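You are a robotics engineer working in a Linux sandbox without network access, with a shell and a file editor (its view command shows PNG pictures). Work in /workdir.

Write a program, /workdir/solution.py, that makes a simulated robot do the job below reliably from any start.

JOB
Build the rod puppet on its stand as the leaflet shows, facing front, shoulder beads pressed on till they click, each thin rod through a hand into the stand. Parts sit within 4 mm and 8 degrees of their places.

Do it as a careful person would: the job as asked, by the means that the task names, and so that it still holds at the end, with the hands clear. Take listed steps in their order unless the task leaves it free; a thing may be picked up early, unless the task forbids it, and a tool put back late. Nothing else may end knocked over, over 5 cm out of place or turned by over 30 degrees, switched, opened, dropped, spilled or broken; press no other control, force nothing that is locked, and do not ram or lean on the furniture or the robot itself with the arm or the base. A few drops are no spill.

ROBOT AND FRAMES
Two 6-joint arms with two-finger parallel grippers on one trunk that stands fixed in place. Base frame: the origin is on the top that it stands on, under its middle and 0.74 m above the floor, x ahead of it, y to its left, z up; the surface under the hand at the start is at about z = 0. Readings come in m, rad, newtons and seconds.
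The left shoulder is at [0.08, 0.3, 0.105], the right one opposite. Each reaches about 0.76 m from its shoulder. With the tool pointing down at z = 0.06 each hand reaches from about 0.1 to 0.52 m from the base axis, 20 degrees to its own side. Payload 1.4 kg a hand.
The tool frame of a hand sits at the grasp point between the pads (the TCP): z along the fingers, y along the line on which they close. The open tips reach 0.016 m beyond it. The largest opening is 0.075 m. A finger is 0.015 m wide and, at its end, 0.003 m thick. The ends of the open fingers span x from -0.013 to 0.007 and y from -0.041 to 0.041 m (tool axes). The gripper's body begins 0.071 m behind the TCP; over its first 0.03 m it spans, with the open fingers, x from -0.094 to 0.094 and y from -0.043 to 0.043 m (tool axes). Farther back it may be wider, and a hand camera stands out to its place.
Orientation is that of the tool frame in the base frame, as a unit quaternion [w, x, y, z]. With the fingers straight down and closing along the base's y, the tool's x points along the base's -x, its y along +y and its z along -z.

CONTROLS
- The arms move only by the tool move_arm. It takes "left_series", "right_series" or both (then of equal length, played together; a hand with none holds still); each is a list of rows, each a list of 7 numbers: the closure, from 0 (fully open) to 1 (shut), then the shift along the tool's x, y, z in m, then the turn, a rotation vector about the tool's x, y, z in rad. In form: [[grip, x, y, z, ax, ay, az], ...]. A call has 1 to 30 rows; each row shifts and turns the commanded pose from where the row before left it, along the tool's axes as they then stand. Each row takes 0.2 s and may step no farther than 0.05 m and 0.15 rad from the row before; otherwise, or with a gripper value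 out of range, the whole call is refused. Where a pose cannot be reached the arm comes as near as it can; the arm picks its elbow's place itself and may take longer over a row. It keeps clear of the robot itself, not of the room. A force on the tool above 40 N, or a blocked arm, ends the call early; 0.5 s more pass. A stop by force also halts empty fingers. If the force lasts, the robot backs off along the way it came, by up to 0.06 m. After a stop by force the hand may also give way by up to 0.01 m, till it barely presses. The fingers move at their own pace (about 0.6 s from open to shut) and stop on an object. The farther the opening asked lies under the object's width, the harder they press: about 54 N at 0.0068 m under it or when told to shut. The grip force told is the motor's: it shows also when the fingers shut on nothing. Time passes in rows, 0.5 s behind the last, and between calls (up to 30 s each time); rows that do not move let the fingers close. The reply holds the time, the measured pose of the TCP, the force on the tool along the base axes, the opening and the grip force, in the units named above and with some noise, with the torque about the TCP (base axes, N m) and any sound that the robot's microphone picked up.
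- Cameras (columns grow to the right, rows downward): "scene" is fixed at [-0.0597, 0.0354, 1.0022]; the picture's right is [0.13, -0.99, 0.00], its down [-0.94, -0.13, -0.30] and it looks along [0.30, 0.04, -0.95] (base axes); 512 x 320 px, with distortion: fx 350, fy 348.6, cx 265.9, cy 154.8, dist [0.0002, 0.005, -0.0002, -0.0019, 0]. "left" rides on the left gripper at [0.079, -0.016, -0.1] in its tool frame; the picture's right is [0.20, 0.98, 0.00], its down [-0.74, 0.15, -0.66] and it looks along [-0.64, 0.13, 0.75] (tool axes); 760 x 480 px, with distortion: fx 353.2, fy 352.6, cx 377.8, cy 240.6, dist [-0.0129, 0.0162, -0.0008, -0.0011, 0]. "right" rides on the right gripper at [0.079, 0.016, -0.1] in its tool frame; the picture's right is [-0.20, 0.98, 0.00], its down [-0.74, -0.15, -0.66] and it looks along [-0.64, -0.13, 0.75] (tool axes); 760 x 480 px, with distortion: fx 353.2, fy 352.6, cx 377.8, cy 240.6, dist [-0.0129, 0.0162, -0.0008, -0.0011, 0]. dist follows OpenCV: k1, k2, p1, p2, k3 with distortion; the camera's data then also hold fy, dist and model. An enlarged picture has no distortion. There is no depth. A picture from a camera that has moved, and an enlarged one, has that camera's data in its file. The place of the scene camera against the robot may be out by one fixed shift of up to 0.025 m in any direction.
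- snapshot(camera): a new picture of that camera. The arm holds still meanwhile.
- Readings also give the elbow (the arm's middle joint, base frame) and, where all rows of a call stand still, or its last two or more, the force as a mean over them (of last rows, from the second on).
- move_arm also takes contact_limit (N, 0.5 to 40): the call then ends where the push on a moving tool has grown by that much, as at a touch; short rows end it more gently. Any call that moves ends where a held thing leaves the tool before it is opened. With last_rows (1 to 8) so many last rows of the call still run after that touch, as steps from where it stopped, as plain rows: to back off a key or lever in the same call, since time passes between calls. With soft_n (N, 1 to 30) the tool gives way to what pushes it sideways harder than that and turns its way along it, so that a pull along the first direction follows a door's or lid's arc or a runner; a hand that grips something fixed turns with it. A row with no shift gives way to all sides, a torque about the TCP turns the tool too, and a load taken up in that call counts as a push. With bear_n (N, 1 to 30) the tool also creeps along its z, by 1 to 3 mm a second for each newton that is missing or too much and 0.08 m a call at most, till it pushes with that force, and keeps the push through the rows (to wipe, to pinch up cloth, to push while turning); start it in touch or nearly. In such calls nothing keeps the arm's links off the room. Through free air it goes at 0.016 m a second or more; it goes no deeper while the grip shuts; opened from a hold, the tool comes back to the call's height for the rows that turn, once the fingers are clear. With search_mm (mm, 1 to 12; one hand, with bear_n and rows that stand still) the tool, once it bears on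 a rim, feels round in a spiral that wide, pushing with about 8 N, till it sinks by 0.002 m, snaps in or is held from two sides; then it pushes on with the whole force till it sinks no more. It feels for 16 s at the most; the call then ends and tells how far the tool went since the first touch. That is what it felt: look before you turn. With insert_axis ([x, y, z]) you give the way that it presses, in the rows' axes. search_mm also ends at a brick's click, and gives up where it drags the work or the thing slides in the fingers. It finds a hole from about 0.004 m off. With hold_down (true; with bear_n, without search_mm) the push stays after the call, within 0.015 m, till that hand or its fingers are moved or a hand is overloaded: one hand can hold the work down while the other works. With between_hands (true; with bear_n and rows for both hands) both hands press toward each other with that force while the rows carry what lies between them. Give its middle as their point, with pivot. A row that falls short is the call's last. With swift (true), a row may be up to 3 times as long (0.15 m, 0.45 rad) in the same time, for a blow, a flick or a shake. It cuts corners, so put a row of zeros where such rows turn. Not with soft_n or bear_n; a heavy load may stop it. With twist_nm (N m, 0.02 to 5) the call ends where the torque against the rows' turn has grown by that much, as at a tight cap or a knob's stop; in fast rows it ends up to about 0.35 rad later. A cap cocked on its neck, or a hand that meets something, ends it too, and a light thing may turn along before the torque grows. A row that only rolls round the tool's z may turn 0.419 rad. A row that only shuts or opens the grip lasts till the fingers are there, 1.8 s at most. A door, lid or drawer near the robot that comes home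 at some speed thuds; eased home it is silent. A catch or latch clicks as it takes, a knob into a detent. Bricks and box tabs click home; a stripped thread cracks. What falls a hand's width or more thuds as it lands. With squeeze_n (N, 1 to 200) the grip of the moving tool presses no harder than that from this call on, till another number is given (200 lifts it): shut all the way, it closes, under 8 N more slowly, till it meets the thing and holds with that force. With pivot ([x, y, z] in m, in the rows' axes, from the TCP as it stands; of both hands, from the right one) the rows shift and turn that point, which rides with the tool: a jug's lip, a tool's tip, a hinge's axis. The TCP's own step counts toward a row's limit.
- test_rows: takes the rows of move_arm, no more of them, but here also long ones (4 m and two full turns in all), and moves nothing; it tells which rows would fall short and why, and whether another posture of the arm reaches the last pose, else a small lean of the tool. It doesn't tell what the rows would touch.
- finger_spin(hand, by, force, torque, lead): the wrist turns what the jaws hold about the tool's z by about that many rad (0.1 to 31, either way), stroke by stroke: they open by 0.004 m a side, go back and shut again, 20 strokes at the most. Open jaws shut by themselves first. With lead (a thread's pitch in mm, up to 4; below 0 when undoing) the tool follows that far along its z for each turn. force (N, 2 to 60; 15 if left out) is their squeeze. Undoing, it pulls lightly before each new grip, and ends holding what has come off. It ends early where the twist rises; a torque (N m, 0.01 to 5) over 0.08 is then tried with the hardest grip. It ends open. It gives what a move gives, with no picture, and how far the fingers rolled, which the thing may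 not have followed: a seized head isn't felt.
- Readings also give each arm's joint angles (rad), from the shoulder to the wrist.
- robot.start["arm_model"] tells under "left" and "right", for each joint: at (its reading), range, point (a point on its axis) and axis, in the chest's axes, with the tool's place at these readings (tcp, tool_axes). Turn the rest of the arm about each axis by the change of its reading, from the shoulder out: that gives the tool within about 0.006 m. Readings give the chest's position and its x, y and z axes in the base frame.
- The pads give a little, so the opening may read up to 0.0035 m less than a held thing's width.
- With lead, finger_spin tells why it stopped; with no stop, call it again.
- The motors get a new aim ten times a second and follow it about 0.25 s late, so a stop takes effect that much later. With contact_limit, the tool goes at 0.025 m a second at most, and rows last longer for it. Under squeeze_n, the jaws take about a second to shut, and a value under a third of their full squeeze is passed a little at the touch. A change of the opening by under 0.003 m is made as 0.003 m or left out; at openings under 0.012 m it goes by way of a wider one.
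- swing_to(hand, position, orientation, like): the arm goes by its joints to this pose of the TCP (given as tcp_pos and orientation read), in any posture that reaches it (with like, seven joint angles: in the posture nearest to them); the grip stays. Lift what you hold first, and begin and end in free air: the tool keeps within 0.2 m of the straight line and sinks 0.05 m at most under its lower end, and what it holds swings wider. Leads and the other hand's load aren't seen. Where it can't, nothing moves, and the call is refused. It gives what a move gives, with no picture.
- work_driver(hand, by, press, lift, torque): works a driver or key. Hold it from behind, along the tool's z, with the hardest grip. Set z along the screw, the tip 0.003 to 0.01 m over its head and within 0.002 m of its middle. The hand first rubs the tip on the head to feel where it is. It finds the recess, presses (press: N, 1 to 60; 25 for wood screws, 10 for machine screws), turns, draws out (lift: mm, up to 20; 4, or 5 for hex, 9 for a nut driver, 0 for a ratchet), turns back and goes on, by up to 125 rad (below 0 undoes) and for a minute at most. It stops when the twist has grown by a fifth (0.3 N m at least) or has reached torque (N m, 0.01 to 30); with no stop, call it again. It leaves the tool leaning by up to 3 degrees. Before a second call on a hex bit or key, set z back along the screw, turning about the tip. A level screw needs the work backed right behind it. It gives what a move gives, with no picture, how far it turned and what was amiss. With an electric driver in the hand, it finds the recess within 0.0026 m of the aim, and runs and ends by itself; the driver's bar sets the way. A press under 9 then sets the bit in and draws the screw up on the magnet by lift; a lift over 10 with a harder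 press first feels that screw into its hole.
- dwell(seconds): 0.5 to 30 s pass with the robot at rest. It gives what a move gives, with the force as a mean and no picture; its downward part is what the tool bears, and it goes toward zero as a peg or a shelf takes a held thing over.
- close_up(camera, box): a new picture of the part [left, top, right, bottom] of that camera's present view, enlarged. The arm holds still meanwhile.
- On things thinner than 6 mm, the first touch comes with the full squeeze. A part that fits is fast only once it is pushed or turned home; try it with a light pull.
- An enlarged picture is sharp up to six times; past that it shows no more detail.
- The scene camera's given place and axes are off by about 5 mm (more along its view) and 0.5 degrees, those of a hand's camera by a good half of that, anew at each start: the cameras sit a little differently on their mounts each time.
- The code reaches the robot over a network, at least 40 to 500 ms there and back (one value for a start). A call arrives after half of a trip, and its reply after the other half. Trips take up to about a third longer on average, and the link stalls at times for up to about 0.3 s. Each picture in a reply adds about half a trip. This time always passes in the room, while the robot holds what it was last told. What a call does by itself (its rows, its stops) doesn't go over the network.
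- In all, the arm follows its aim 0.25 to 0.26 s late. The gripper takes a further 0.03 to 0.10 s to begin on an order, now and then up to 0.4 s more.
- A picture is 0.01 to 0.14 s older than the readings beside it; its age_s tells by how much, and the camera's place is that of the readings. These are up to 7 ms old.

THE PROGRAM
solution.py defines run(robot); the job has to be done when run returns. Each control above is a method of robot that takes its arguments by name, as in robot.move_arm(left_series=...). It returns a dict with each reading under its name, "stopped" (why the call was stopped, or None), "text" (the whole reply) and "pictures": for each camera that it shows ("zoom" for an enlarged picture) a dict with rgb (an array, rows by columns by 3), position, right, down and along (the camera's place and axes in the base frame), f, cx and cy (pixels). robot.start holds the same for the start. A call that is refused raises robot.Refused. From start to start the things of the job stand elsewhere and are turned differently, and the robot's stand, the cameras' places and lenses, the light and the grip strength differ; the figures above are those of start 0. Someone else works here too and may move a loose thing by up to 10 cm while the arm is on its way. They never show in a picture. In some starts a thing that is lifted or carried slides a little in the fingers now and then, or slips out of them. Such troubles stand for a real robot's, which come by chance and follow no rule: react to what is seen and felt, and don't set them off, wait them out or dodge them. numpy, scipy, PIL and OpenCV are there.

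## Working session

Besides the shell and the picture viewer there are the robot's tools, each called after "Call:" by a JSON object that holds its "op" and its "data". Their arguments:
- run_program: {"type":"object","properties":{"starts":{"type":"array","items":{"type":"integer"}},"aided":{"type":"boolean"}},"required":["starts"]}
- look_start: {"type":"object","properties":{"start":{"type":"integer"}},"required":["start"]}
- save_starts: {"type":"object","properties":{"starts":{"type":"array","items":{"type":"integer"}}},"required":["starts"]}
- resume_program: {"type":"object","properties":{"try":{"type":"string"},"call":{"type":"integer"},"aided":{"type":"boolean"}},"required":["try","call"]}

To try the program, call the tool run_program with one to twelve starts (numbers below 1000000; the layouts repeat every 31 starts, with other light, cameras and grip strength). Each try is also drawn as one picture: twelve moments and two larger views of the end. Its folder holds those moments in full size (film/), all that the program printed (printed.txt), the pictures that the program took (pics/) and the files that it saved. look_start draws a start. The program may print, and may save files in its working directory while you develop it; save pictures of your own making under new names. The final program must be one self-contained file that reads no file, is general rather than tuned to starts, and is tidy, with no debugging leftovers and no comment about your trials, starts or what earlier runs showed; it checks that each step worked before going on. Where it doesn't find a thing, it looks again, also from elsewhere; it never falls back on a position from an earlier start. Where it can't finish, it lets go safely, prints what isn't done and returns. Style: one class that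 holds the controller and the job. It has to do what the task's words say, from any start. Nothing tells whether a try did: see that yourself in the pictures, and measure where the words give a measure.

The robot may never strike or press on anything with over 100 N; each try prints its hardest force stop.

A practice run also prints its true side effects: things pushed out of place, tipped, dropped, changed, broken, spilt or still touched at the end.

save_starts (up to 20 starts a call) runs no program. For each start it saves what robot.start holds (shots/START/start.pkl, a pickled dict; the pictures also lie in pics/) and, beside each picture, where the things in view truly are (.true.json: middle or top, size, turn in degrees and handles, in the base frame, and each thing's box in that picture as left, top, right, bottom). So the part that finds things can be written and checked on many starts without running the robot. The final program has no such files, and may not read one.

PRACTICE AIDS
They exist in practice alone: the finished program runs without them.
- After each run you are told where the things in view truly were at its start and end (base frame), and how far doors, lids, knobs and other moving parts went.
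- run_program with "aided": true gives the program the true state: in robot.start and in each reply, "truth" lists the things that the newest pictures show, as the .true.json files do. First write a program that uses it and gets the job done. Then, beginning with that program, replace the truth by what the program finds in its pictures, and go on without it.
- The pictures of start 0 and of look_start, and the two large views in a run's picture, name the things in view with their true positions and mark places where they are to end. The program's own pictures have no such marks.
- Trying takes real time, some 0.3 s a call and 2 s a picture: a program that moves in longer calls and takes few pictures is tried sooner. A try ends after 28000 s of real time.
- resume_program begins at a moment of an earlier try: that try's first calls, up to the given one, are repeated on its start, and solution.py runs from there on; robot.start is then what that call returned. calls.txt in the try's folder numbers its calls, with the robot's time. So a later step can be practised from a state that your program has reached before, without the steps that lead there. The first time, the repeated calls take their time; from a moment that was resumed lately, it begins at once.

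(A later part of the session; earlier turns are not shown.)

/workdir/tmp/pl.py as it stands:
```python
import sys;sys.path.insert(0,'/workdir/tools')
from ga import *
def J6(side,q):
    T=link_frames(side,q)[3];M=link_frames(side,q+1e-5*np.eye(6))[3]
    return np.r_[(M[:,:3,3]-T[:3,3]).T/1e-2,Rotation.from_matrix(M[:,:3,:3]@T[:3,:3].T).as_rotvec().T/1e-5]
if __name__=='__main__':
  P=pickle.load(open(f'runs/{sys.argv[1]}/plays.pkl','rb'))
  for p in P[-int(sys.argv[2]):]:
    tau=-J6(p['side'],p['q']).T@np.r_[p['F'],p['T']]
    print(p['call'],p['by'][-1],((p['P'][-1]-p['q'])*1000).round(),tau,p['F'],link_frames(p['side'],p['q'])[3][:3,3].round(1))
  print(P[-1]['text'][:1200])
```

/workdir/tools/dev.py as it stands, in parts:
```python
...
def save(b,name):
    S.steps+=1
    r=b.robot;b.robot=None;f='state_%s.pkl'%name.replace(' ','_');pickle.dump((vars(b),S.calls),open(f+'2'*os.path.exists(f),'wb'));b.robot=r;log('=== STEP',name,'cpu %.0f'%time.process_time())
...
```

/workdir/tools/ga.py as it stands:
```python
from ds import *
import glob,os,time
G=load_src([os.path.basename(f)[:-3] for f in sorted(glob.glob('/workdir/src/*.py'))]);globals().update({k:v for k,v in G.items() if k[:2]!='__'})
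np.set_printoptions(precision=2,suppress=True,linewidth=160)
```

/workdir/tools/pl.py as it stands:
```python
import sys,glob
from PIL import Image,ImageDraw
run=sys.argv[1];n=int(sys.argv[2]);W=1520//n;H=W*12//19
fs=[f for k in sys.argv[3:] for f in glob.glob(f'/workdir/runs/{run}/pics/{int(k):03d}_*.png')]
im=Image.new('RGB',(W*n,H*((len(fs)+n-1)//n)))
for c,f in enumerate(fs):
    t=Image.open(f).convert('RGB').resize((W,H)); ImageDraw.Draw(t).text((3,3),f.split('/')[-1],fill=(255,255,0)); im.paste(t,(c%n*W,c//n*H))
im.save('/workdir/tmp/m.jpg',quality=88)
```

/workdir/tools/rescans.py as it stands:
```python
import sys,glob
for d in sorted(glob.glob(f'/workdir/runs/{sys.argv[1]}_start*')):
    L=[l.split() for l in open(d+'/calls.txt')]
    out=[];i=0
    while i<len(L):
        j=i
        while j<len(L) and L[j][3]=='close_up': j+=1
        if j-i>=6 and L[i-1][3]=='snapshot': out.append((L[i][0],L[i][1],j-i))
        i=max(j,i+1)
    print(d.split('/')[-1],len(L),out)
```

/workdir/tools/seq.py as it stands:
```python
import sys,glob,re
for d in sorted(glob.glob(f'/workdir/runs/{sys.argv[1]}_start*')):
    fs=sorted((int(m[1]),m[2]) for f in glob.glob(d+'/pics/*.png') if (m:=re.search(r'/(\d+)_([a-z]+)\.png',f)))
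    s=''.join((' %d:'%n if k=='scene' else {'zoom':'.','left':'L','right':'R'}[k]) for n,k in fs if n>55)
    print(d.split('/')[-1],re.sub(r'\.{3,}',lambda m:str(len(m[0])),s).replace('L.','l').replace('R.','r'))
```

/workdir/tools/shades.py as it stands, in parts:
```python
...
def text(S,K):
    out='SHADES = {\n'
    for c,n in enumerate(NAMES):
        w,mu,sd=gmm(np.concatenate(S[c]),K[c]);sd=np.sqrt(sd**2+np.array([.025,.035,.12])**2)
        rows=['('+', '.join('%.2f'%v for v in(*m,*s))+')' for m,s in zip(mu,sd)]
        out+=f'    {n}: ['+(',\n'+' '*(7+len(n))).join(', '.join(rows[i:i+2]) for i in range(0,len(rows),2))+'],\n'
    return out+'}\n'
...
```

Call:
{"op": "run_program", "data": {"starts": [60,186,156,157,158,162,163,167,168,173,147,184]}}

```text
start 60: the program ran to its end; ended at 1378 s after 818 calls; force stops 0; side effects: none; picture: runs/036_start60/film.png
truly, at the start (base frame, m): thick main rod middle [0.38, -0.423, 0.101], turned -89.0 degrees; batik puppet skirt middle [0.211, -0.192, 0.039], turned 63.0 degrees; red sash ring middle [0.278, 0.12, 0.007], turned -100.0 degrees; green puppet torso middle [0.305, -0.013, 0.027], turned -102.0 degrees; blue collar middle [0.549, 0.066, 0.006], turned 84.0 degrees; white-faced puppet head middle [0.371, 0.181, 0.036], turned 57.0 degrees; gold puppet crown middle [0.438, 0.117, 0.021], turned 142.0 degrees; red-cuffed puppet arm middle [0.195, -0.333, 0.054], turned -112.0 degrees; thin hand rod middle [0.381, -0.501, 0.07], turned -89.0 degrees; blue-cuffed puppet arm middle [0.159, -0.418, 0.054], turned -113.0 degrees; puppet leaflet middle [0.62, -0.231, 0.133], turned -98.0 degrees; rod holder middle [0.376, -0.498, 0.013], turned -89.0 degrees; arm holder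 middle [0.186, -0.379, 0.042], turned -112.0 degrees; folded yellow t-shirt middle [0.374, 0.649, 0.031], turned -98.0 degrees; folded yellow t-shirt middle [0.382, 0.649, 0.01], turned -101.0 degrees; red paint tin middle [0.604, -0.6, 0.025], turned -99.0 degrees
truly, at the end (base frame, m): batik puppet skirt middle [0.346, -0.193, 0.065], turned 136.0 degrees; red sash ring middle [0.346, -0.193, 0.111], turned -148.0 degrees; green puppet torso middle [0.347, -0.193, 0.144], turned -99.0 degrees; white-faced puppet head middle [0.349, -0.194, 0.216], turned -99.0 degrees; gold puppet crown middle [0.346, -0.194, 0.261], turned 123.0 degrees; red-cuffed puppet arm middle [0.331, -0.154, 0.133], turned -99.0 degrees; thin hand rod middle [0.309, -0.147, 0.07], turned -60.0 degrees; blue-cuffed puppet arm middle [0.32, -0.225, 0.133], turned -97.0 degrees; red shoulder bead middle [0.351, -0.164, 0.171], turned 175.0 degrees; arm holder middle [0.186, -0.379, 0.042], turned -113.0 degrees; rod holder middle [0.376, -0.498, 0.013], turned -89.0 degrees; folded yellow t-shirt middle [0.374, 0.649, 0.031], turned -98.0 degrees; folded yellow t-shirt middle [0.382, 0.649, 0.01], turned -101.0 degrees

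start 186: the program ran to its end; ended at 1692 s after 807 calls; force stops 0; side effects: none; picture: runs/036_start186/film.png
truly, at the start (base frame, m): thick main rod middle [0.392, -0.166, 0.101], turned -99.0 degrees; batik puppet skirt middle [0.185, 0.06, 0.039], turned -83.0 degrees; red sash ring middle [0.247, 0.126, 0.007], turned 142.0 degrees; green puppet torso middle [0.341, 0.271, 0.027], turned -53.0 degrees; blue collar middle [0.241, 0.307, 0.006], turned -45.0 degrees; white-faced puppet head middle [0.334, 0.16, 0.036], turned 126.0 degrees; gold puppet crown middle [0.393, 0.372, 0.021], turned 37.0 degrees; red-cuffed puppet arm middle [0.117, -0.109, 0.054], turned -64.0 degrees; thin hand rod middle [0.379, -0.243, 0.07], turned -99.0 degrees; blue-cuffed puppet arm middle [0.157, -0.192, 0.054], turned -64.0 degrees; thin hand rod middle [0.368, -0.312, 0.07], turned -99.0 degrees; rod holder middle [0.375, -0.239, 0.013], turned -99.0 degrees; red paint tin middle [0.604, -0.388, 0.025], turned -99.0 degrees; arm holder middle [0.145, -0.146, 0.042], turned -64.0 degrees; puppet leaflet middle [0.621, -0.026, 0.133], turned -99.0 degrees
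truly, at the end (base frame, m): batik puppet skirt middle [0.346, 0.019, 0.065], turned -14.0 degrees; red sash ring middle [0.346, 0.018, 0.111], turned 80.0 degrees; green puppet torso middle [0.345, 0.018, 0.144], turned -100.0 degrees; blue collar middle [0.345, 0.018, 0.174], turned -165.0 degrees; white-faced puppet head middle [0.347, 0.018, 0.216], turned -98.0 degrees; gold puppet crown middle [0.344, 0.018, 0.261], turned -21.0 degrees; red-cuffed puppet arm middle [0.33, 0.057, 0.133], turned -100.0 degrees; thin hand rod middle [0.308, 0.065, 0.07], turned -70.0 degrees; blue-cuffed puppet arm middle [0.318, -0.014, 0.132], turned -98.0 degrees; thin hand rod middle [0.296, -0.014, 0.07], turned -59.0 degrees; red shoulder bead middle [0.35, 0.047, 0.171], turned -90.0 degrees; red shoulder bead middle [0.34, -0.01, 0.171], turned 160.0 degrees; rod holder middle [0.375, -0.239, 0.013], turned -99.0 degrees; arm holder middle [0.146, -0.145, 0.042], turned -64.0 degrees

start 156: the program ran to its end; ended at 1332 s after 802 calls; force stops 0; side effects: none; picture: runs/036_start156/film.png
truly, at the start (base frame, m): thick main rod middle [0.393, -0.42, 0.101], turned -105.0 degrees; batik puppet skirt middle [0.485, -0.005, 0.039], turned 92.0 degrees; red sash ring middle [0.212, -0.173, 0.007], turned -98.0 degrees; green puppet torso middle [0.335, 0.24, 0.027], turned 10.0 degrees; blue collar middle [0.332, -0.042, 0.006], turned -80.0 degrees; white-faced puppet head middle [0.51, 0.157, 0.036], turned -52.0 degrees; gold puppet crown middle [0.419, -0.053, 0.021], turned -26.0 degrees; red-cuffed puppet arm middle [0.203, -0.394, 0.054], turned -137.0 degrees; thin hand rod middle [0.39, -0.49, 0.07], turned -89.0 degrees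; blue-cuffed puppet arm middle [0.136, -0.457, 0.054], turned -137.0 degrees; thin hand rod middle [0.39, -0.56, 0.07], turned -89.0 degrees; red shoulder bead middle [0.226, -0.464, 0.008], turned -73.0 degrees; red shoulder bead middle [0.173, -0.576, 0.008], turned -114.0 degrees; arm holder middle [0.176, -0.432, 0.042], turned -137.0 degrees; rod holder middle [0.384, -0.487, 0.013], turned -90.0 degrees; folded yellow t-shirt middle [0.374, 0.649, 0.031], turned -98.0 degrees
truly, at the end (base frame, m): thick main rod middle [0.346, -0.193, 0.101], turned -66.0 degrees; batik puppet skirt middle [0.346, -0.193, 0.065], turned 42.0 degrees; red sash ring middle [0.346, -0.193, 0.111], turned -69.0 degrees; green puppet torso middle [0.346, -0.193, 0.144], turned -102.0 degrees; blue collar middle [0.346, -0.193, 0.174], turned -102.0 degrees; white-faced puppet head middle [0.348, -0.194, 0.216], turned -100.0 degrees; gold puppet crown middle [0.345, -0.193, 0.261], turned -16.0 degrees; red-cuffed puppet arm middle [0.331, -0.155, 0.133], turned -99.0 degrees; thin hand rod middle [0.308, -0.148, 0.07], turned -59.0 degrees; blue-cuffed puppet arm middle [0.317, -0.225, 0.132], turned -98.0 degrees; thin hand rod middle [0.295, -0.225, 0.07], turned -17.0 degrees; arm holder middle [0.176, -0.434, 0.042], turned -137.0 degrees; rod holder middle [0.385, -0.487, 0.013], turned -90.0 degrees; folded yellow t-shirt middle [0.374, 0.649, 0.031], turned -98.0 degrees; folded yellow t-shirt middle [0.382, 0.649, 0.01], turned -101.0 degrees

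start 157: the program ran to its end; ended at 1501 s after 823 calls; force stops 0; side effects: none; picture: runs/036_start157/film.png
truly, at the start (base frame, m): thick main rod middle [0.349, -0.426, 0.101], turned -93.0 degrees; batik puppet skirt middle [0.462, -0.041, 0.039], turned 58.0 degrees; red sash ring middle [0.108, -0.129, 0.007], turned 180.0 degrees; green puppet torso middle [0.379, 0.084, 0.027], turned 42.0 degrees; blue collar middle [0.204, 0.017, 0.006], turned -155.0 degrees; white-faced puppet head middle [0.246, 0.227, 0.036], turned -52.0 degrees; gold puppet crown middle [0.339, 0.177, 0.021], turned -7.0 degrees; red-cuffed puppet arm middle [0.15, -0.35, 0.054], turned -105.0 degrees; thin hand rod middle [0.345, -0.504, 0.07], turned -93.0 degrees; blue-cuffed puppet arm middle [0.126, -0.438, 0.054], turned -106.0 degrees; thin hand rod middle [0.342, -0.573, 0.07], turned -93.0 degrees; red shoulder bead middle [0.121, -0.592, 0.008], turned -29.0 degrees; red shoulder bead middle [0.237, -0.584, 0.008], turned -133.0 degrees; arm holder middle [0.147, -0.397, 0.042], turned -106.0 degrees; rod holder middle [0.34, -0.501, 0.013], turned -93.0 degrees; folded yellow t-shirt middle [0.374, 0.649, 0.031], turned -98.0 degrees
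truly, at the end (base frame, m): batik puppet skirt middle [0.345, -0.194, 0.065], turned 88.0 degrees; red sash ring middle [0.345, -0.194, 0.111], turned 49.0 degrees; green puppet torso middle [0.345, -0.194, 0.144], turned -98.0 degrees; blue collar middle [0.345, -0.194, 0.174], turned 176.0 degrees; white-faced puppet head middle [0.348, -0.194, 0.216], turned -100.0 degrees; gold puppet crown middle [0.345, -0.194, 0.261], turned -47.0 degrees; red-cuffed puppet arm middle [0.329, -0.154, 0.133], turned -101.0 degrees; thin hand rod middle [0.308, -0.146, 0.07], turned -60.0 degrees; blue-cuffed puppet arm middle [0.319, -0.226, 0.133], turned -98.0 degrees; thin hand rod middle [0.295, -0.225, 0.07], turned -40.0 degrees; red shoulder bead middle [0.349, -0.165, 0.171], turned 103.0 degrees; red shoulder bead middle [0.341, -0.222, 0.171], turned -24.0 degrees; arm holder middle [0.146, -0.399, 0.042], turned -106.0 degrees; rod holder middle [0.341, -0.501, 0.013], turned -93.0 degrees; folded yellow t-shirt middle [0.374, 0.649, 0.031], turned -98.0 degrees; folded yellow t-shirt middle [0.382, 0.649, 0.01], turned -101.0 degrees

start 158: the program ran to its end; ended at 1341 s after 728 calls; force stops 0; side effects: none; picture: runs/036_start158/film.png
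truly, at the start (base frame, m): thick main rod middle [0.427, -0.06, 0.101], turned -99.0 degrees; batik puppet skirt middle [0.442, 0.297, 0.039], turned 144.0 degrees; red sash ring middle [0.259, 0.256, 0.007], turned 62.0 degrees; green puppet torso middle [0.466, 0.526, 0.027], turned -64.0 degrees; blue collar middle [0.236, 0.172, 0.006], turned 169.0 degrees; white-faced puppet head middle [0.35, 0.237, 0.036], turned 156.0 degrees; gold puppet crown middle [0.277, 0.494, 0.021], turned -99.0 degrees; red-cuffed puppet arm middle [0.248, -0.023, 0.054], turned -89.0 degrees; thin hand rod middle [0.415, -0.137, 0.07], turned -99.0 degrees; blue-cuffed puppet arm middle [0.249, -0.115, 0.054], turned -90.0 degrees; thin hand rod middle [0.404, -0.206, 0.07], turned -99.0 degrees; red shoulder bead middle [0.215, -0.189, 0.008], turned 66.0 degrees; red shoulder bead middle [0.312, -0.246, 0.008], turned 105.0 degrees; rod holder middle [0.41, -0.133, 0.013], turned -99.0 degrees; white paint tin middle [0.604, -0.343, 0.025], turned -59.0 degrees; red paint tin middle [0.639, -0.282, 0.025], turned -99.0 degrees
truly, at the end (base frame, m): batik puppet skirt middle [0.381, 0.124, 0.065], turned 125.0 degrees; red sash ring middle [0.381, 0.124, 0.111], turned -18.0 degrees; green puppet torso middle [0.381, 0.124, 0.144], turned -99.0 degrees; blue collar middle [0.381, 0.123, 0.174], turned -140.0 degrees; white-faced puppet head middle [0.383, 0.123, 0.216], turned -99.0 degrees; gold puppet crown middle [0.381, 0.124, 0.261], turned -129.0 degrees; red-cuffed puppet arm middle [0.366, 0.163, 0.133], turned -101.0 degrees; thin hand rod middle [0.344, 0.171, 0.07], turned -79.0 degrees; blue-cuffed puppet arm middle [0.354, 0.092, 0.133], turned -99.0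 degrees; thin hand rod middle [0.331, 0.092, 0.07], turned -70.0 degrees; red shoulder bead middle [0.386, 0.152, 0.171], turned 77.0 degrees; red shoulder bead middle [0.376, 0.095, 0.171], turned 97.0 degrees; arm holder middle [0.258, -0.069, 0.042], turned -89.0 degrees; rod holder middle [0.41, -0.133, 0.013], turned -99.0 degrees; white paint tin middle [0.604, -0.343, 0.025], turned -59.0 degrees

start 162: the program ran to its end; ended at 1451 s after 746 calls; force stops 0; side effects: none; picture: runs/036_start162/film.png
truly, at the start (base frame, m): thick main rod middle [0.412, -0.214, 0.101], turned -115.0 degrees; batik puppet skirt middle [0.392, 0.186, 0.039], turned -54.0 degrees; red sash ring middle [0.202, 0.312, 0.007], turned 126.0 degrees; green puppet torso middle [0.485, 0.353, 0.027], turned 44.0 degrees; blue collar middle [0.273, 0.36, 0.006], turned 137.0 degrees; white-faced puppet head middle [0.323, 0.464, 0.036], turned -127.0 degrees; gold puppet crown middle [0.296, 0.227, 0.021], turned -95.0 degrees; red-cuffed puppet arm middle [0.117, -0.146, 0.054], turned -65.0 degrees; thin hand rod middle [0.379, -0.285, 0.07], turned -115.0 degrees; blue-cuffed puppet arm middle [0.156, -0.23, 0.054], turned -65.0 degrees; thin hand rod middle [0.35, -0.348, 0.07], turned -115.0 degrees; rod holder middle [0.376, -0.28, 0.013], turned -115.0 degrees; red paint tin middle [0.604, -0.388, 0.025], turned -99.0 degrees; white paint tin middle [0.568, -0.449, 0.025], turned -59.0 degrees; arm holder middle [0.145, -0.184, 0.042], turned -65.0 degrees; puppet leaflet middle [0.621, -0.026, 0.133], turned -99.0 degrees
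truly, at the end (base frame, m): red sash ring middle [0.345, 0.019, 0.111], turned 16.0 degrees; green puppet torso middle [0.345, 0.019, 0.144], turned -100.0 degrees; blue collar middle [0.345, 0.019, 0.174], turned 137.0 degrees; white-faced puppet head middle [0.347, 0.019, 0.216], turned -100.0 degrees; gold puppet crown middle [0.344, 0.02, 0.261], turned -175.0 degrees; red-cuffed puppet arm middle [0.33, 0.059, 0.133], turned -101.0 degrees; thin hand rod middle [0.309, 0.066, 0.07], turned -80.0 degrees; blue-cuffed puppet arm middle [0.317, -0.013, 0.132], turned -98.0 degrees; red shoulder bead middle [0.34, -0.009, 0.171], turned -165.0 degrees; arm holder middle [0.145, -0.184, 0.042], turned -65.0 degrees; rod holder middle [0.376, -0.28, 0.013], turned -115.0 degrees; white paint tin middle [0.568, -0.449, 0.025], turned -59.0 degrees

start 163: the program ran to its end; ended at 1715 s after 852 calls; force stops 0; side effects: none; picture: runs/036_start163/film.png
truly, at the start (base frame, m): thick main rod middle [0.454, -0.16, 0.101], turned -130.0 degrees; batik puppet skirt middle [0.362, 0.204, 0.039], turned 63.0 degrees; red sash ring middle [0.294, 0.29, 0.007], turned -8.0 degrees; green puppet torso middle [0.178, 0.423, 0.027], turned 67.0 degrees; blue collar middle [0.49, 0.289, 0.006], turned 69.0 degrees; white-faced puppet head middle [0.236, 0.19, 0.036], turned -101.0 degrees; gold puppet crown middle [0.529, 0.484, 0.021], turned -121.0 degrees; red-cuffed puppet arm middle [0.16, -0.111, 0.054], turned -75.0 degrees; thin hand rod middle [0.405, -0.22, 0.07], turned -130.0 degrees; blue-cuffed puppet arm middle [0.183, -0.2, 0.054], turned -76.0 degrees; thin hand rod middle [0.36, -0.274, 0.07], turned -130.0 degrees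; rod holder middle [0.402, -0.215, 0.013], turned -130.0 degrees; white paint tin middle [0.604, -0.414, 0.025], turned -59.0 degrees; red paint tin middle [0.639, -0.353, 0.025], turned -99.0 degrees; arm holder middle [0.18, -0.153, 0.042], turned -75.0 degrees; puppet leaflet middle [0.656, 0.009, 0.133], turned -99.0 degrees
truly, at the end (base frame, m): batik puppet skirt middle [0.381, 0.054, 0.065], turned 84.0 degrees; red sash ring middle [0.38, 0.054, 0.111], turned 32.0 degrees; green puppet torso middle [0.38, 0.053, 0.144], turned -99.0 degrees; blue collar middle [0.38, 0.054, 0.174], turned 31.0 degrees; white-faced puppet head middle [0.382, 0.052, 0.216], turned -99.0 degrees; gold puppet crown middle [0.379, 0.053, 0.261], turned -180.0 degrees; red-cuffed puppet arm middle [0.365, 0.094, 0.133], turned -104.0 degrees; thin hand rod middle [0.344, 0.102, 0.07], turned -118.0 degrees; blue-cuffed puppet arm middle [0.353, 0.022, 0.133], turned -100.0 degrees; thin hand rod middle [0.33, 0.023, 0.07], turned -90.0 degrees; red shoulder bead middle [0.375, 0.025, 0.171], turned -127.0 degrees; red shoulder bead middle [0.385, 0.082, 0.171], turned -126.0 degrees; arm holder middle [0.181, -0.153, 0.042], turned -76.0 degrees; rod holder middle [0.402, -0.215, 0.013], turned -130.0 degrees

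start 167: the program ran to its end; ended at 1380 s after 850 calls; force stops 0; side effects: none; picture: runs/036_start167/film.png
truly, at the start (base frame, m): thick main rod middle [0.409, -0.11, 0.101], turned -113.0 degrees; batik puppet skirt middle [0.54, 0.395, 0.039], turned -41.0 degrees; red sash ring middle [0.451, 0.224, 0.007], turned 119.0 degrees; green puppet torso middle [0.19, 0.123, 0.027], turned -46.0 degrees; blue collar middle [0.321, 0.515, 0.006], turned 178.0 degrees; white-faced puppet head middle [0.208, 0.537, 0.036], turned 145.0 degrees; gold puppet crown middle [0.287, 0.256, 0.021], turned 3.0 degrees; red-cuffed puppet arm middle [0.21, -0.114, 0.054], turned -119.0 degrees; thin hand rod middle [0.379, -0.181, 0.07], turned -113.0 degrees; blue-cuffed puppet arm middle [0.165, -0.194, 0.054], turned -120.0 degrees; thin hand rod middle [0.351, -0.245, 0.07], turned -113.0 degrees; rod holder middle [0.375, -0.177, 0.013], turned -113.0 degrees; white paint tin middle [0.568, -0.379, 0.025], turned -59.0 degrees; red paint tin middle [0.604, -0.318, 0.025], turned -99.0 degrees; arm holder middle [0.195, -0.158, 0.042], turned -119.0 degrees; puppet leaflet middle [0.621, 0.044, 0.133], turned -99.0 degrees
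truly, at the end (base frame, m): batik puppet skirt middle [0.345, 0.089, 0.065], turned -51.0 degrees; red sash ring middle [0.345, 0.089, 0.111], turned 80.0 degrees; green puppet torso middle [0.345, 0.089, 0.144], turned -100.0 degrees; blue collar middle [0.345, 0.088, 0.174], turned 89.0 degrees; white-faced puppet head middle [0.348, 0.087, 0.216], turned -100.0 degrees; gold puppet crown middle [0.345, 0.088, 0.261], turned -88.0 degrees; red-cuffed puppet arm middle [0.331, 0.129, 0.133], turned -105.0 degrees; thin hand rod middle [0.31, 0.137, 0.07], turned -79.0 degrees; blue-cuffed puppet arm middle [0.318, 0.057, 0.133], turned -99.0 degrees; thin hand rod middle [0.294, 0.058, 0.07], turned -80.0 degrees; red shoulder bead middle [0.35, 0.117, 0.171], turned -127.0 degrees; red shoulder bead middle [0.34, 0.06, 0.171], turned -135.0 degrees; arm holder middle [0.196, -0.159, 0.042], turned -119.0 degrees; rod holder middle [0.375, -0.177, 0.013], turned -113.0 degrees; white paint tin middle [0.568, -0.379, 0.025], turned -59.0 degrees

start 168: the program ran to its end; ended at 1332 s after 803 calls; force stops 0; side effects: none; picture: runs/036_start168/film.png
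truly, at the start (base frame, m): thick main rod middle [0.389, -0.198, 0.101], turned -96.0 degrees; batik puppet skirt middle [0.318, 0.193, 0.039], turned 135.0 degrees; red sash ring middle [0.137, 0.0, 0.007], turned -120.0 degrees; green puppet torso middle [0.208, 0.047, 0.027], turned 67.0 degrees; blue collar middle [0.286, 0.385, 0.006], turned 17.0 degrees; white-faced puppet head middle [0.408, 0.363, 0.036], turned -65.0 degrees; gold puppet crown middle [0.46, 0.205, 0.021], turned -69.0 degrees; red-cuffed puppet arm middle [0.14, -0.158, 0.054], turned -67.0 degrees; thin hand rod middle [0.382, -0.275, 0.07], turned -96.0 degrees; blue-cuffed puppet arm middle [0.175, -0.243, 0.054], turned -68.0 degrees; thin hand rod middle [0.375, -0.345, 0.07], turned -96.0 degrees; rod holder middle [0.377, -0.272, 0.013], turned -96.0 degrees; red paint tin middle [0.604, -0.388, 0.025], turned -99.0 degrees; white paint tin middle [0.568, -0.449, 0.025], turned -59.0 degrees; arm holder middle [0.166, -0.197, 0.042], turned -68.0 degrees; puppet leaflet middle [0.621, -0.026, 0.133], turned -99.0 degrees
truly, at the end (base frame, m): batik puppet skirt middle [0.345, 0.019, 0.065], turned 155.0 degrees; red sash ring middle [0.345, 0.019, 0.111], turned 150.0 degrees; green puppet torso middle [0.345, 0.019, 0.144], turned -101.0 degrees; blue collar middle [0.345, 0.018, 0.174], turned -114.0 degrees; white-faced puppet head middle [0.347, 0.018, 0.216], turned -100.0 degrees; gold puppet crown middle [0.345, 0.018, 0.261], turned -109.0 degrees; red-cuffed puppet arm middle [0.331, 0.057, 0.133], turned -100.0 degrees; thin hand rod middle [0.309, 0.064, 0.07], turned -60.0 degrees; blue-cuffed puppet arm middle [0.317, -0.013, 0.132], turned -99.0 degrees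; thin hand rod middle [0.295, -0.014, 0.07], turned -39.0 degrees; red shoulder bead middle [0.34, -0.01, 0.171], turned -94.0 degrees; red shoulder bead middle [0.351, 0.047, 0.171], turned -166.0 degrees; arm holder middle [0.166, -0.196, 0.042], turned -68.0 degrees; rod holder middle [0.377, -0.272, 0.013], turned -96.0 degrees

start 173: the program ran to its end; ended at 1774 s after 824 calls; force stops 0; side effects: none; picture: runs/036_start173/film.png
truly, at the start (base frame, m): thick main rod middle [0.399, -0.263, 0.101], turned -96.0 degrees; batik puppet skirt middle [0.37, 0.371, 0.039], turned 162.0 degrees; red sash ring middle [0.177, -0.053, 0.007], turned 150.0 degrees; green puppet torso middle [0.171, 0.151, 0.027], turned 59.0 degrees; blue collar middle [0.323, 0.146, 0.006], turned -12.0 degrees; white-faced puppet head middle [0.211, 0.079, 0.036], turned 94.0 degrees; gold puppet crown middle [0.604, 0.334, 0.021], turned 49.0 degrees; red-cuffed puppet arm middle [0.243, -0.205, 0.054], turned -101.0 degrees; thin hand rod middle [0.39, -0.34, 0.07], turned -96.0 degrees; blue-cuffed puppet arm middle [0.224, -0.295, 0.054], turned -102.0 degrees; thin hand rod middle [0.382, -0.409, 0.07], turned -96.0 degrees; rod holder middle [0.385, -0.337, 0.013], turned -96.0 degrees; arm holder middle [0.243, -0.252, 0.042], turned -101.0 degrees; white paint tin middle [0.568, -0.52, 0.025], turned -59.0 degrees; red paint tin middle [0.604, -0.459, 0.025], turned -99.0 degrees; puppet leaflet middle [0.621, -0.097, 0.133], turned -99.0 degrees
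truly, at the end (base frame, m): batik puppet skirt middle [0.346, -0.052, 0.065], turned 151.0 degrees; red sash ring middle [0.346, -0.051, 0.111], turned 168.0 degrees; green puppet torso middle [0.346, -0.051, 0.144], turned -99.0 degrees; blue collar middle [0.346, -0.051, 0.174], turned 18.0 degrees; white-faced puppet head middle [0.349, -0.051, 0.216], turned -100.0 degrees; gold puppet crown middle [0.346, -0.051, 0.261], turned -1.0 degrees; red-cuffed puppet arm middle [0.33, -0.013, 0.133], turned -100.0 degrees; thin hand rod middle [0.308, -0.006, 0.07], turned -90.0 degrees; blue-cuffed puppet arm middle [0.318, -0.083, 0.133], turned -98.0 degrees; thin hand rod middle [0.296, -0.084, 0.07], turned -50.0 degrees; arm holder middle [0.244, -0.252, 0.042], turned -101.0 degrees; rod holder middle [0.385, -0.337, 0.013], turned -96.0 degrees

start 147: the program ran to its end; ended at 1753 s after 975 calls; force stops 0; side effects: none; picture: runs/036_start147/film.png
truly, at the start (base frame, m): thick main rod middle [0.452, -0.306, 0.101], turned -53.0 degrees; batik puppet skirt middle [0.175, -0.305, 0.039], turned 101.0 degrees; red sash ring middle [0.142, -0.114, 0.007], turned 79.0 degrees; green puppet torso middle [0.078, 0.11, 0.027], turned -22.0 degrees; blue collar middle [0.086, -0.001, 0.006], turned 132.0 degrees; white-faced puppet head middle [-0.114, 0.013, 0.036], turned 170.0 degrees; gold puppet crown middle [0.052, -0.125, 0.021], turned 85.0 degrees; red-cuffed puppet arm middle [0.24, -0.41, 0.054], turned -23.0 degrees; thin hand rod middle [0.497, -0.359, 0.07], turned -53.0 degrees; blue-cuffed puppet arm middle [0.325, -0.447, 0.054], turned -24.0 degrees; thin hand rod middle [0.539, -0.415, 0.07], turned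 -53.0 degrees; red shoulder bead middle [0.372, -0.603, 0.008], turned -78.0 degrees; arm holder middle [0.286, -0.42, 0.042], turned -23.0 degrees; puppet leaflet middle [0.508, -0.03, 0.133], turned -54.0 degrees; rod holder middle [0.491, -0.36, 0.013], turned -53.0 degrees
truly, at the end (base frame, m): batik puppet skirt middle [0.281, -0.192, 0.065], turned 126.0 degrees; red sash ring middle [0.281, -0.192, 0.111], turned -17.0 degrees; green puppet torso middle [0.281, -0.192, 0.144], turned -56.0 degrees; blue collar middle [0.281, -0.192, 0.174], turned -49.0 degrees; white-faced puppet head middle [0.283, -0.19, 0.216], turned -54.0 degrees; gold puppet crown middle [0.281, -0.192, 0.261], turned 94.0 degrees; red-cuffed puppet arm middle [0.243, -0.175, 0.133], turned -57.0 degrees; thin hand rod middle [0.222, -0.185, 0.07], turned -34.0 degrees; blue-cuffed puppet arm middle [0.284, -0.235, 0.133], turned -52.0 degrees; thin hand rod middle [0.269, -0.251, 0.07], turned -55.0 degrees; red shoulder bead middle [0.265, -0.168, 0.171], turned -69.0 degrees; red shoulder bead middle [0.298, -0.216, 0.171], turned -103.0 degrees; arm holder middle [0.287, -0.42, 0.042], turned -24.0 degrees; rod holder middle [0.491, -0.36, 0.013], turned -53.0 degrees

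start 184: the program ran to its end; ended at 1629 s after 834 calls; force stops 0; side effects: none; picture: runs/036_start184/film.png
truly, at the start (base frame, m): thick main rod middle [0.38, -0.423, 0.101], turned -89.0 degrees; batik puppet skirt middle [0.211, -0.192, 0.039], turned 63.0 degrees; red sash ring middle [0.278, 0.12, 0.007], turned -100.0 degrees; green puppet torso middle [0.305, -0.013, 0.027], turned -102.0 degrees; blue collar middle [0.549, 0.066, 0.006], turned 84.0 degrees; white-faced puppet head middle [0.371, 0.181, 0.036], turned 57.0 degrees; gold puppet crown middle [0.438, 0.117, 0.021], turned 142.0 degrees; red-cuffed puppet arm middle [0.195, -0.333, 0.054], turned -112.0 degrees; thin hand rod middle [0.381, -0.501, 0.07], turned -89.0 degrees; blue-cuffed puppet arm middle [0.159, -0.418, 0.054], turned -113.0 degrees; thin hand rod middle [0.382, -0.571, 0.07], turned -89.0 degrees; red shoulder bead middle [0.232, -0.652, 0.008], turned 69.0 degrees; red shoulder bead middle [0.125, -0.552, 0.008], turned 135.0 degrees; puppet leaflet middle [0.62, -0.231, 0.133], turned -98.0 degrees; rod holder middle [0.376, -0.498, 0.013], turned -89.0 degrees; arm holder middle [0.186, -0.379, 0.042], turned -112.0 degrees
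truly, at the end (base frame, m): batik puppet skirt middle [0.347, -0.193, 0.065], turned 56.0 degrees; red sash ring middle [0.347, -0.193, 0.111], turned -139.0 degrees; green puppet torso middle [0.347, -0.193, 0.144], turned -100.0 degrees; blue collar middle [0.347, -0.193, 0.174], turned 65.0 degrees; white-faced puppet head middle [0.35, -0.194, 0.216], turned -99.0 degrees; gold puppet crown middle [0.347, -0.194, 0.261], turned 114.0 degrees; red-cuffed puppet arm middle [0.331, -0.154, 0.133], turned -100.0 degrees; thin hand rod middle [0.308, -0.147, 0.07], turned -59.0 degrees; blue-cuffed puppet arm middle [0.319, -0.225, 0.133], turned -97.0 degrees; thin hand rod middle [0.296, -0.226, 0.07], turned -18.0 degrees; red shoulder bead middle [0.351, -0.164, 0.171], turned 175.0 degrees; red shoulder bead middle [0.342, -0.221, 0.171], turned -126.0 degrees; arm holder middle [0.187, -0.378, 0.042], turned -113.0 degrees; rod holder middle [0.376, -0.498, 0.013], turned -89.0 degrees; folded yellow t-shirt middle [0.374, 0.649, 0.031], turned -98.0 degrees; folded yellow t-shirt middle [0.382, 0.649, 0.01], turned -101.0 degrees
```

```bash
cd /workdir; export OPENBLAS_NUM_THREADS=1; python tools/rescans.py 036; python tools/seq.py 036; for d in runs/036_*; do echo -n "$(wc -c < $d/printed.txt) "; done; echo; cat tools/lastz.py tools/lastz2.py; cmp solution.py runs/036_start184/solution.py && echo same
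```

```text
036_start147 975 [('8', '14.2', 12)]
036_start156 802 [('8', '15.1', 9), ('78', '180.3', 11)]
036_start157 823 [('8', '16.2', 11)]
036_start158 728 [('8', '14.1', 13)]
036_start162 746 [('8', '14.9', 12)]
036_start163 852 [('8', '15.3', 12)]
036_start167 850 [('8', '12.9', 12)]
036_start168 803 [('8', '13.0', 12)]
036_start173 824 [('8', '16.5', 12)]
036_start184 834 [('8', '14.3', 13)]
036_start186 807 [('8', '15.7', 13)]
036_start60 818 []
036_start147 Rrl 74:rR11 135:lL14 222:rR8 274:lL9 324:rr 347:rR11 396:rR9 444:rR8 491:rR10rR3 566:rR10 624:lL14rR4 710:rR11 757:rR22 870:rR19rR7rR15
036_start156 lRlrrr 94:. 96:11LRrrrR11 174:rR11 245:rR8 294:llll 324:rR8 369:.rR9 410:.rR9 448:rR14 513:rR12rR3 581:rR9 626:rR11 674:rR10 716:rR15 783:rR23
036_start157 Rrr 74:rR11 129:rR10 201:rR8 257:rR8lL4 342:lL11 392:rr 422:rR11 466:rR20 561:rR12 609:rR8 650:rR8 694:rR10 738:rR13 809:rR24
036_start158 Rl 70:lL11 130:lL10 201:lL8 249:lL8 300:lL10 344:rR11 390:lL9 438:rR11 490:lL9 538:lL10 591:lL10 637:lL13 705:rR23
036_start162 Rll 74:rR12 139:lL10 207:lL9 257:lL8 308:rR9 349:rR9 388:rR10 436:rR13lL3 521:lL9 566:lL9 609:lL11 655:rR14 724:rR24
036_start163 Rr 73:rR15 142:lL10 215:lL8 266:llll 297:rR11 353:lL10 398:rR12 447:rR10 507:rR10lL3 578:lL8 623:lL9 669:lL10 716:rR22 828:rR26
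036_start167 Rr 69:lL11 129:lL10 200:lL8 249:rR10 304:lL12 356:lL14 419: 427:rrrr 456:lL10 504:rR11lL3 579:lL8 621:llll 650:lL10 696:lL10 743:lL15 815:rR29
036_start168 Rlr 77:rR11 133:lL12 239:rR8 290:llll 320:rR9 370:rR9 412:lL13 470:rR9 518:rR11rR3 587:lL8 633:lL8 679:lL11 724:rR14 781:rR23
036_start173 RRlr 79:rR21 174:lL10 247:rR8 298:rR8 347:rR11 398:rR10 441:rR9 489:rR11rR3 561:rR8 606:llll 637:rR12 694:lL10 738:rR14 807:rR23
036_start184 RrrRrlR 95:rR11 157:rR10 225:rR8 277:rR8 332:rR9 376:rr 403:rR9 447:rR8 493:rR10rR3 563:rR8 609:llll 638:rR10 692:rR10 742:rR13 807:rR22
036_start186 RRR 68:rR11 131:lL12 216:lL8 269:lL8 320:rR9 363:rR9 406:rR8 450:rR10lL3 520:lL8 562:llll 594:lL8lL4 668:lL10 709:rR15 784:rR24
036_start60  60:rR14 128:rR11 197:rR12 262:rR10 312:rR9 362:rr 389:rR12 441:rR8 486:rR10rR3 550:rR8 587:llll 615:rR10 657:rR14 715:rR16 786:rR26
0 0 0 0 0 0 0 0 0 0 0 0 
import sys,glob,re
from PIL import Image,ImageDraw
n=int(sys.argv[1]); runs=sys.argv[2:]
W,H=380,240
im=Image.new('RGB',(W*n,H*len(runs)))
for r,run in enumerate(runs):
    fs=sorted(glob.glob(f'/workdir/runs/{run}/pics/*_zoom.png'),key=lambda f:int(re.findall(r'(\d+)_zoom',f)[0]))[-2*n::2]
    for c,f in enumerate(fs):
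        t=Image.open(f).convert('RGB').resize((W,H)); ImageDraw.Draw(t).text((3,3),run+' '+f.split('/')[-1],fill=(255,255,0)); im.paste(t,(c*W,r*H))
im.save('/workdir/tmp/m.jpg',quality=88)
import sys,glob,re
from PIL import Image,ImageDraw
run=sys.argv[1]; a,b,s=map(int,sys.argv[2:5])
W,H=304,192
fs=sorted(glob.glob(f'/workdir/runs/{run}/pics/*_zoom.png'),key=lambda f:int(re.findall(r'(\d+)_zoom',f)[0]))[a:b or None:s]
n=5
im=Image.new('RGB',(W*n,H*((len(fs)+n-1)//n)))
for c,f in enumerate(fs):
    t=Image.open(f).convert('RGB').resize((W,H)); ImageDraw.Draw(t).text((3,3),run+' '+f.split('/')[-1],fill=(255,255,0)); im.paste(t,(c%n*W,c//n*H))
im.save(sys.argv[5],quality=88)
same
```

```bash
cd /workdir && cat > tools/lastn.py <<'E'
import sys,glob,re
from PIL import Image,ImageDraw
idx=[int(i) for i in sys.argv[1].split(',')]; runs=sys.argv[2:]
W,H=380,240
im=Image.new('RGB',(W*len(idx),H*len(runs)))
for r,run in enumerate(runs):
    fs=sorted(glob.glob(f'/workdir/runs/{run}/pics/*_zoom.png'),key=lambda f:int(re.findall(r'(\d+)_zoom',f)[0]))
    for c,i in enumerate(idx):
        f=fs[-i];t=Image.open(f).convert('RGB').resize((W,H)); ImageDraw.Draw(t).text((3,3),run+' '+f.split('/')[-1],fill=(255,255,0)); im.paste(t,(c*W,r*H))
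im.save('/workdir/tmp/m1.jpg',quality=90)
E
python tools/lastn.py 8,6,4,3 036_start60 036_start156 036_start162 036_start173
l(){ ls runs/$1/pics/*.png | sed 's/.*\///;s/.png//' | sort -n | awk -F_ -v a=$2 -v b=$3 '$1>=a && $1<=b' | sed 's/_zoom/z/;s/_left/L/;s/_right/R/;s/_scene/S/' | tr '\n' ' '; echo; }; l 036_start156 50 174; l 036_start147 757 1100; l 036_start173 79 174;  l 036_start157 466 561; l 036_start163 716 828; l 036_start167 815 950; l 036_start167 356 456
```

```text
051R 054R 058L 059z 066R 069L 070z 078R 079z 082R 083z 087R 088z 094S 095z 096S 097z 098z 099z 100z 101z 102z 103z 104z 105z 106z 107z 108L 109R 113R 114z 117R 118z 126R 127z 131R 132z 139z 140z 144z 147z 150z 151z 161z 162z 165z 168z 174S 
757S 761R 762z 767R 768z 775z 776z 781z 785z 787z 790z 796z 800z 806z 809z 818z 821z 824z 833z 837z 842z 850z 853z 856z 864z 865z 870S 874R 875z 878R 879z 886z 887z 893z 896z 898z 901z 910z 913z 920z 923z 926z 935z 938z 941z 952z 953z 954z 955z 963R 964z 969R 970z 981z 984z 985z 986z 987z 988z 996R 997z 1000R 1001z 1009z 1012z 1015z 1016z 1017z 1018z 1019z 1020z 1021z 1023z 1024z 1025z 1026z 1027z 
079S 083R 084z 088R 089z 096z 097z 101z 105z 107z 108z 116z 117z 122z 132z 133z 138z 150z 151z 155z 158z 159z 160z 163z 167z 174S 
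466S 470R 471z 474R 475z 482z 486z 489z 492z 493z 499z 500z 508z 509z 518z 519z 522z 526z 533z 534z 538z 541z 555z 556z 561S 
716S 720R 721z 724R 725z 731z 732z 738z 741z 743z 746z 753z 756z 762z 765z 768z 777z 780z 787z 790z 793z 795z 799z 802z 822z 823z 828S 
815S 819R 820z 823R 824z 830z 831z 834z 837z 839z 840z 845z 846z 851z 852z 860z 861z 865z 867z 868z 872z 881z 882z 883z 884z 885z 886z 887z 888z 889z 890z 891z 894z 
356S 360L 361z 364L 365z 373z 374z 378z 379z 381z 382z 391z 392z 395z 401z 403z 413z 414z 419S 427S 431R 432z 435R 436z 444R 445z 452R 453z 456S 
```

View /workdir/tmp/m1.jpg

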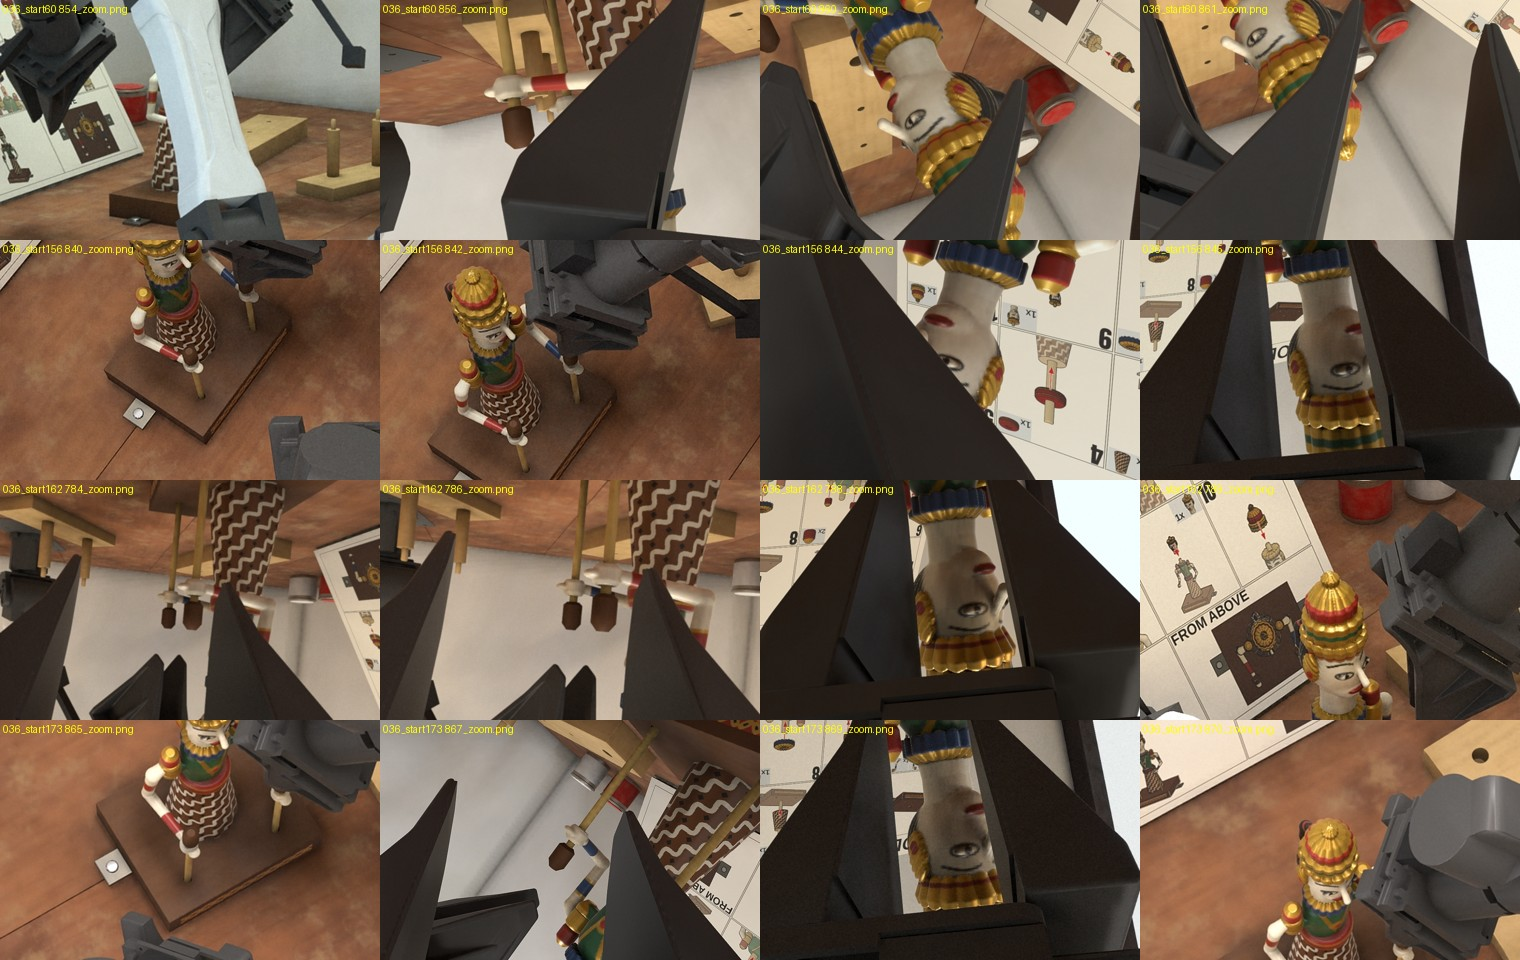

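```bash
cd /workdir && python tools/lastn.py 22,19,16,13 036_start60 036_start162 && cp tmp/m1.jpg tmp/a1.jpg && python tools/lastn.py 48,46,44,42 036_start60 036_start162 && python - <<'E'
from PIL import Image
a,b=Image.open('/workdir/tmp/a1.jpg'),Image.open('/workdir/tmp/m1.jpg');im=Image.new('RGB',(a.width,a.height*2));im.paste(a,(0,0));im.paste(b,(0,a.height));im.save('/workdir/tmp/m1.jpg',quality=90)
E
python tools/pl.py 036_start156 4 9 79 83 88 94 114 118 126 && cp tmp/m.jpg tmp/m2.jpg;  python tools/pl.py 036_start147 4 901 913 926 941 952 953 955 970 981 984 1001 1012 1016 1018 1020 1025 && cp tmp/m.jpg tmp/m3.jpg
```

```text
(no output)
```

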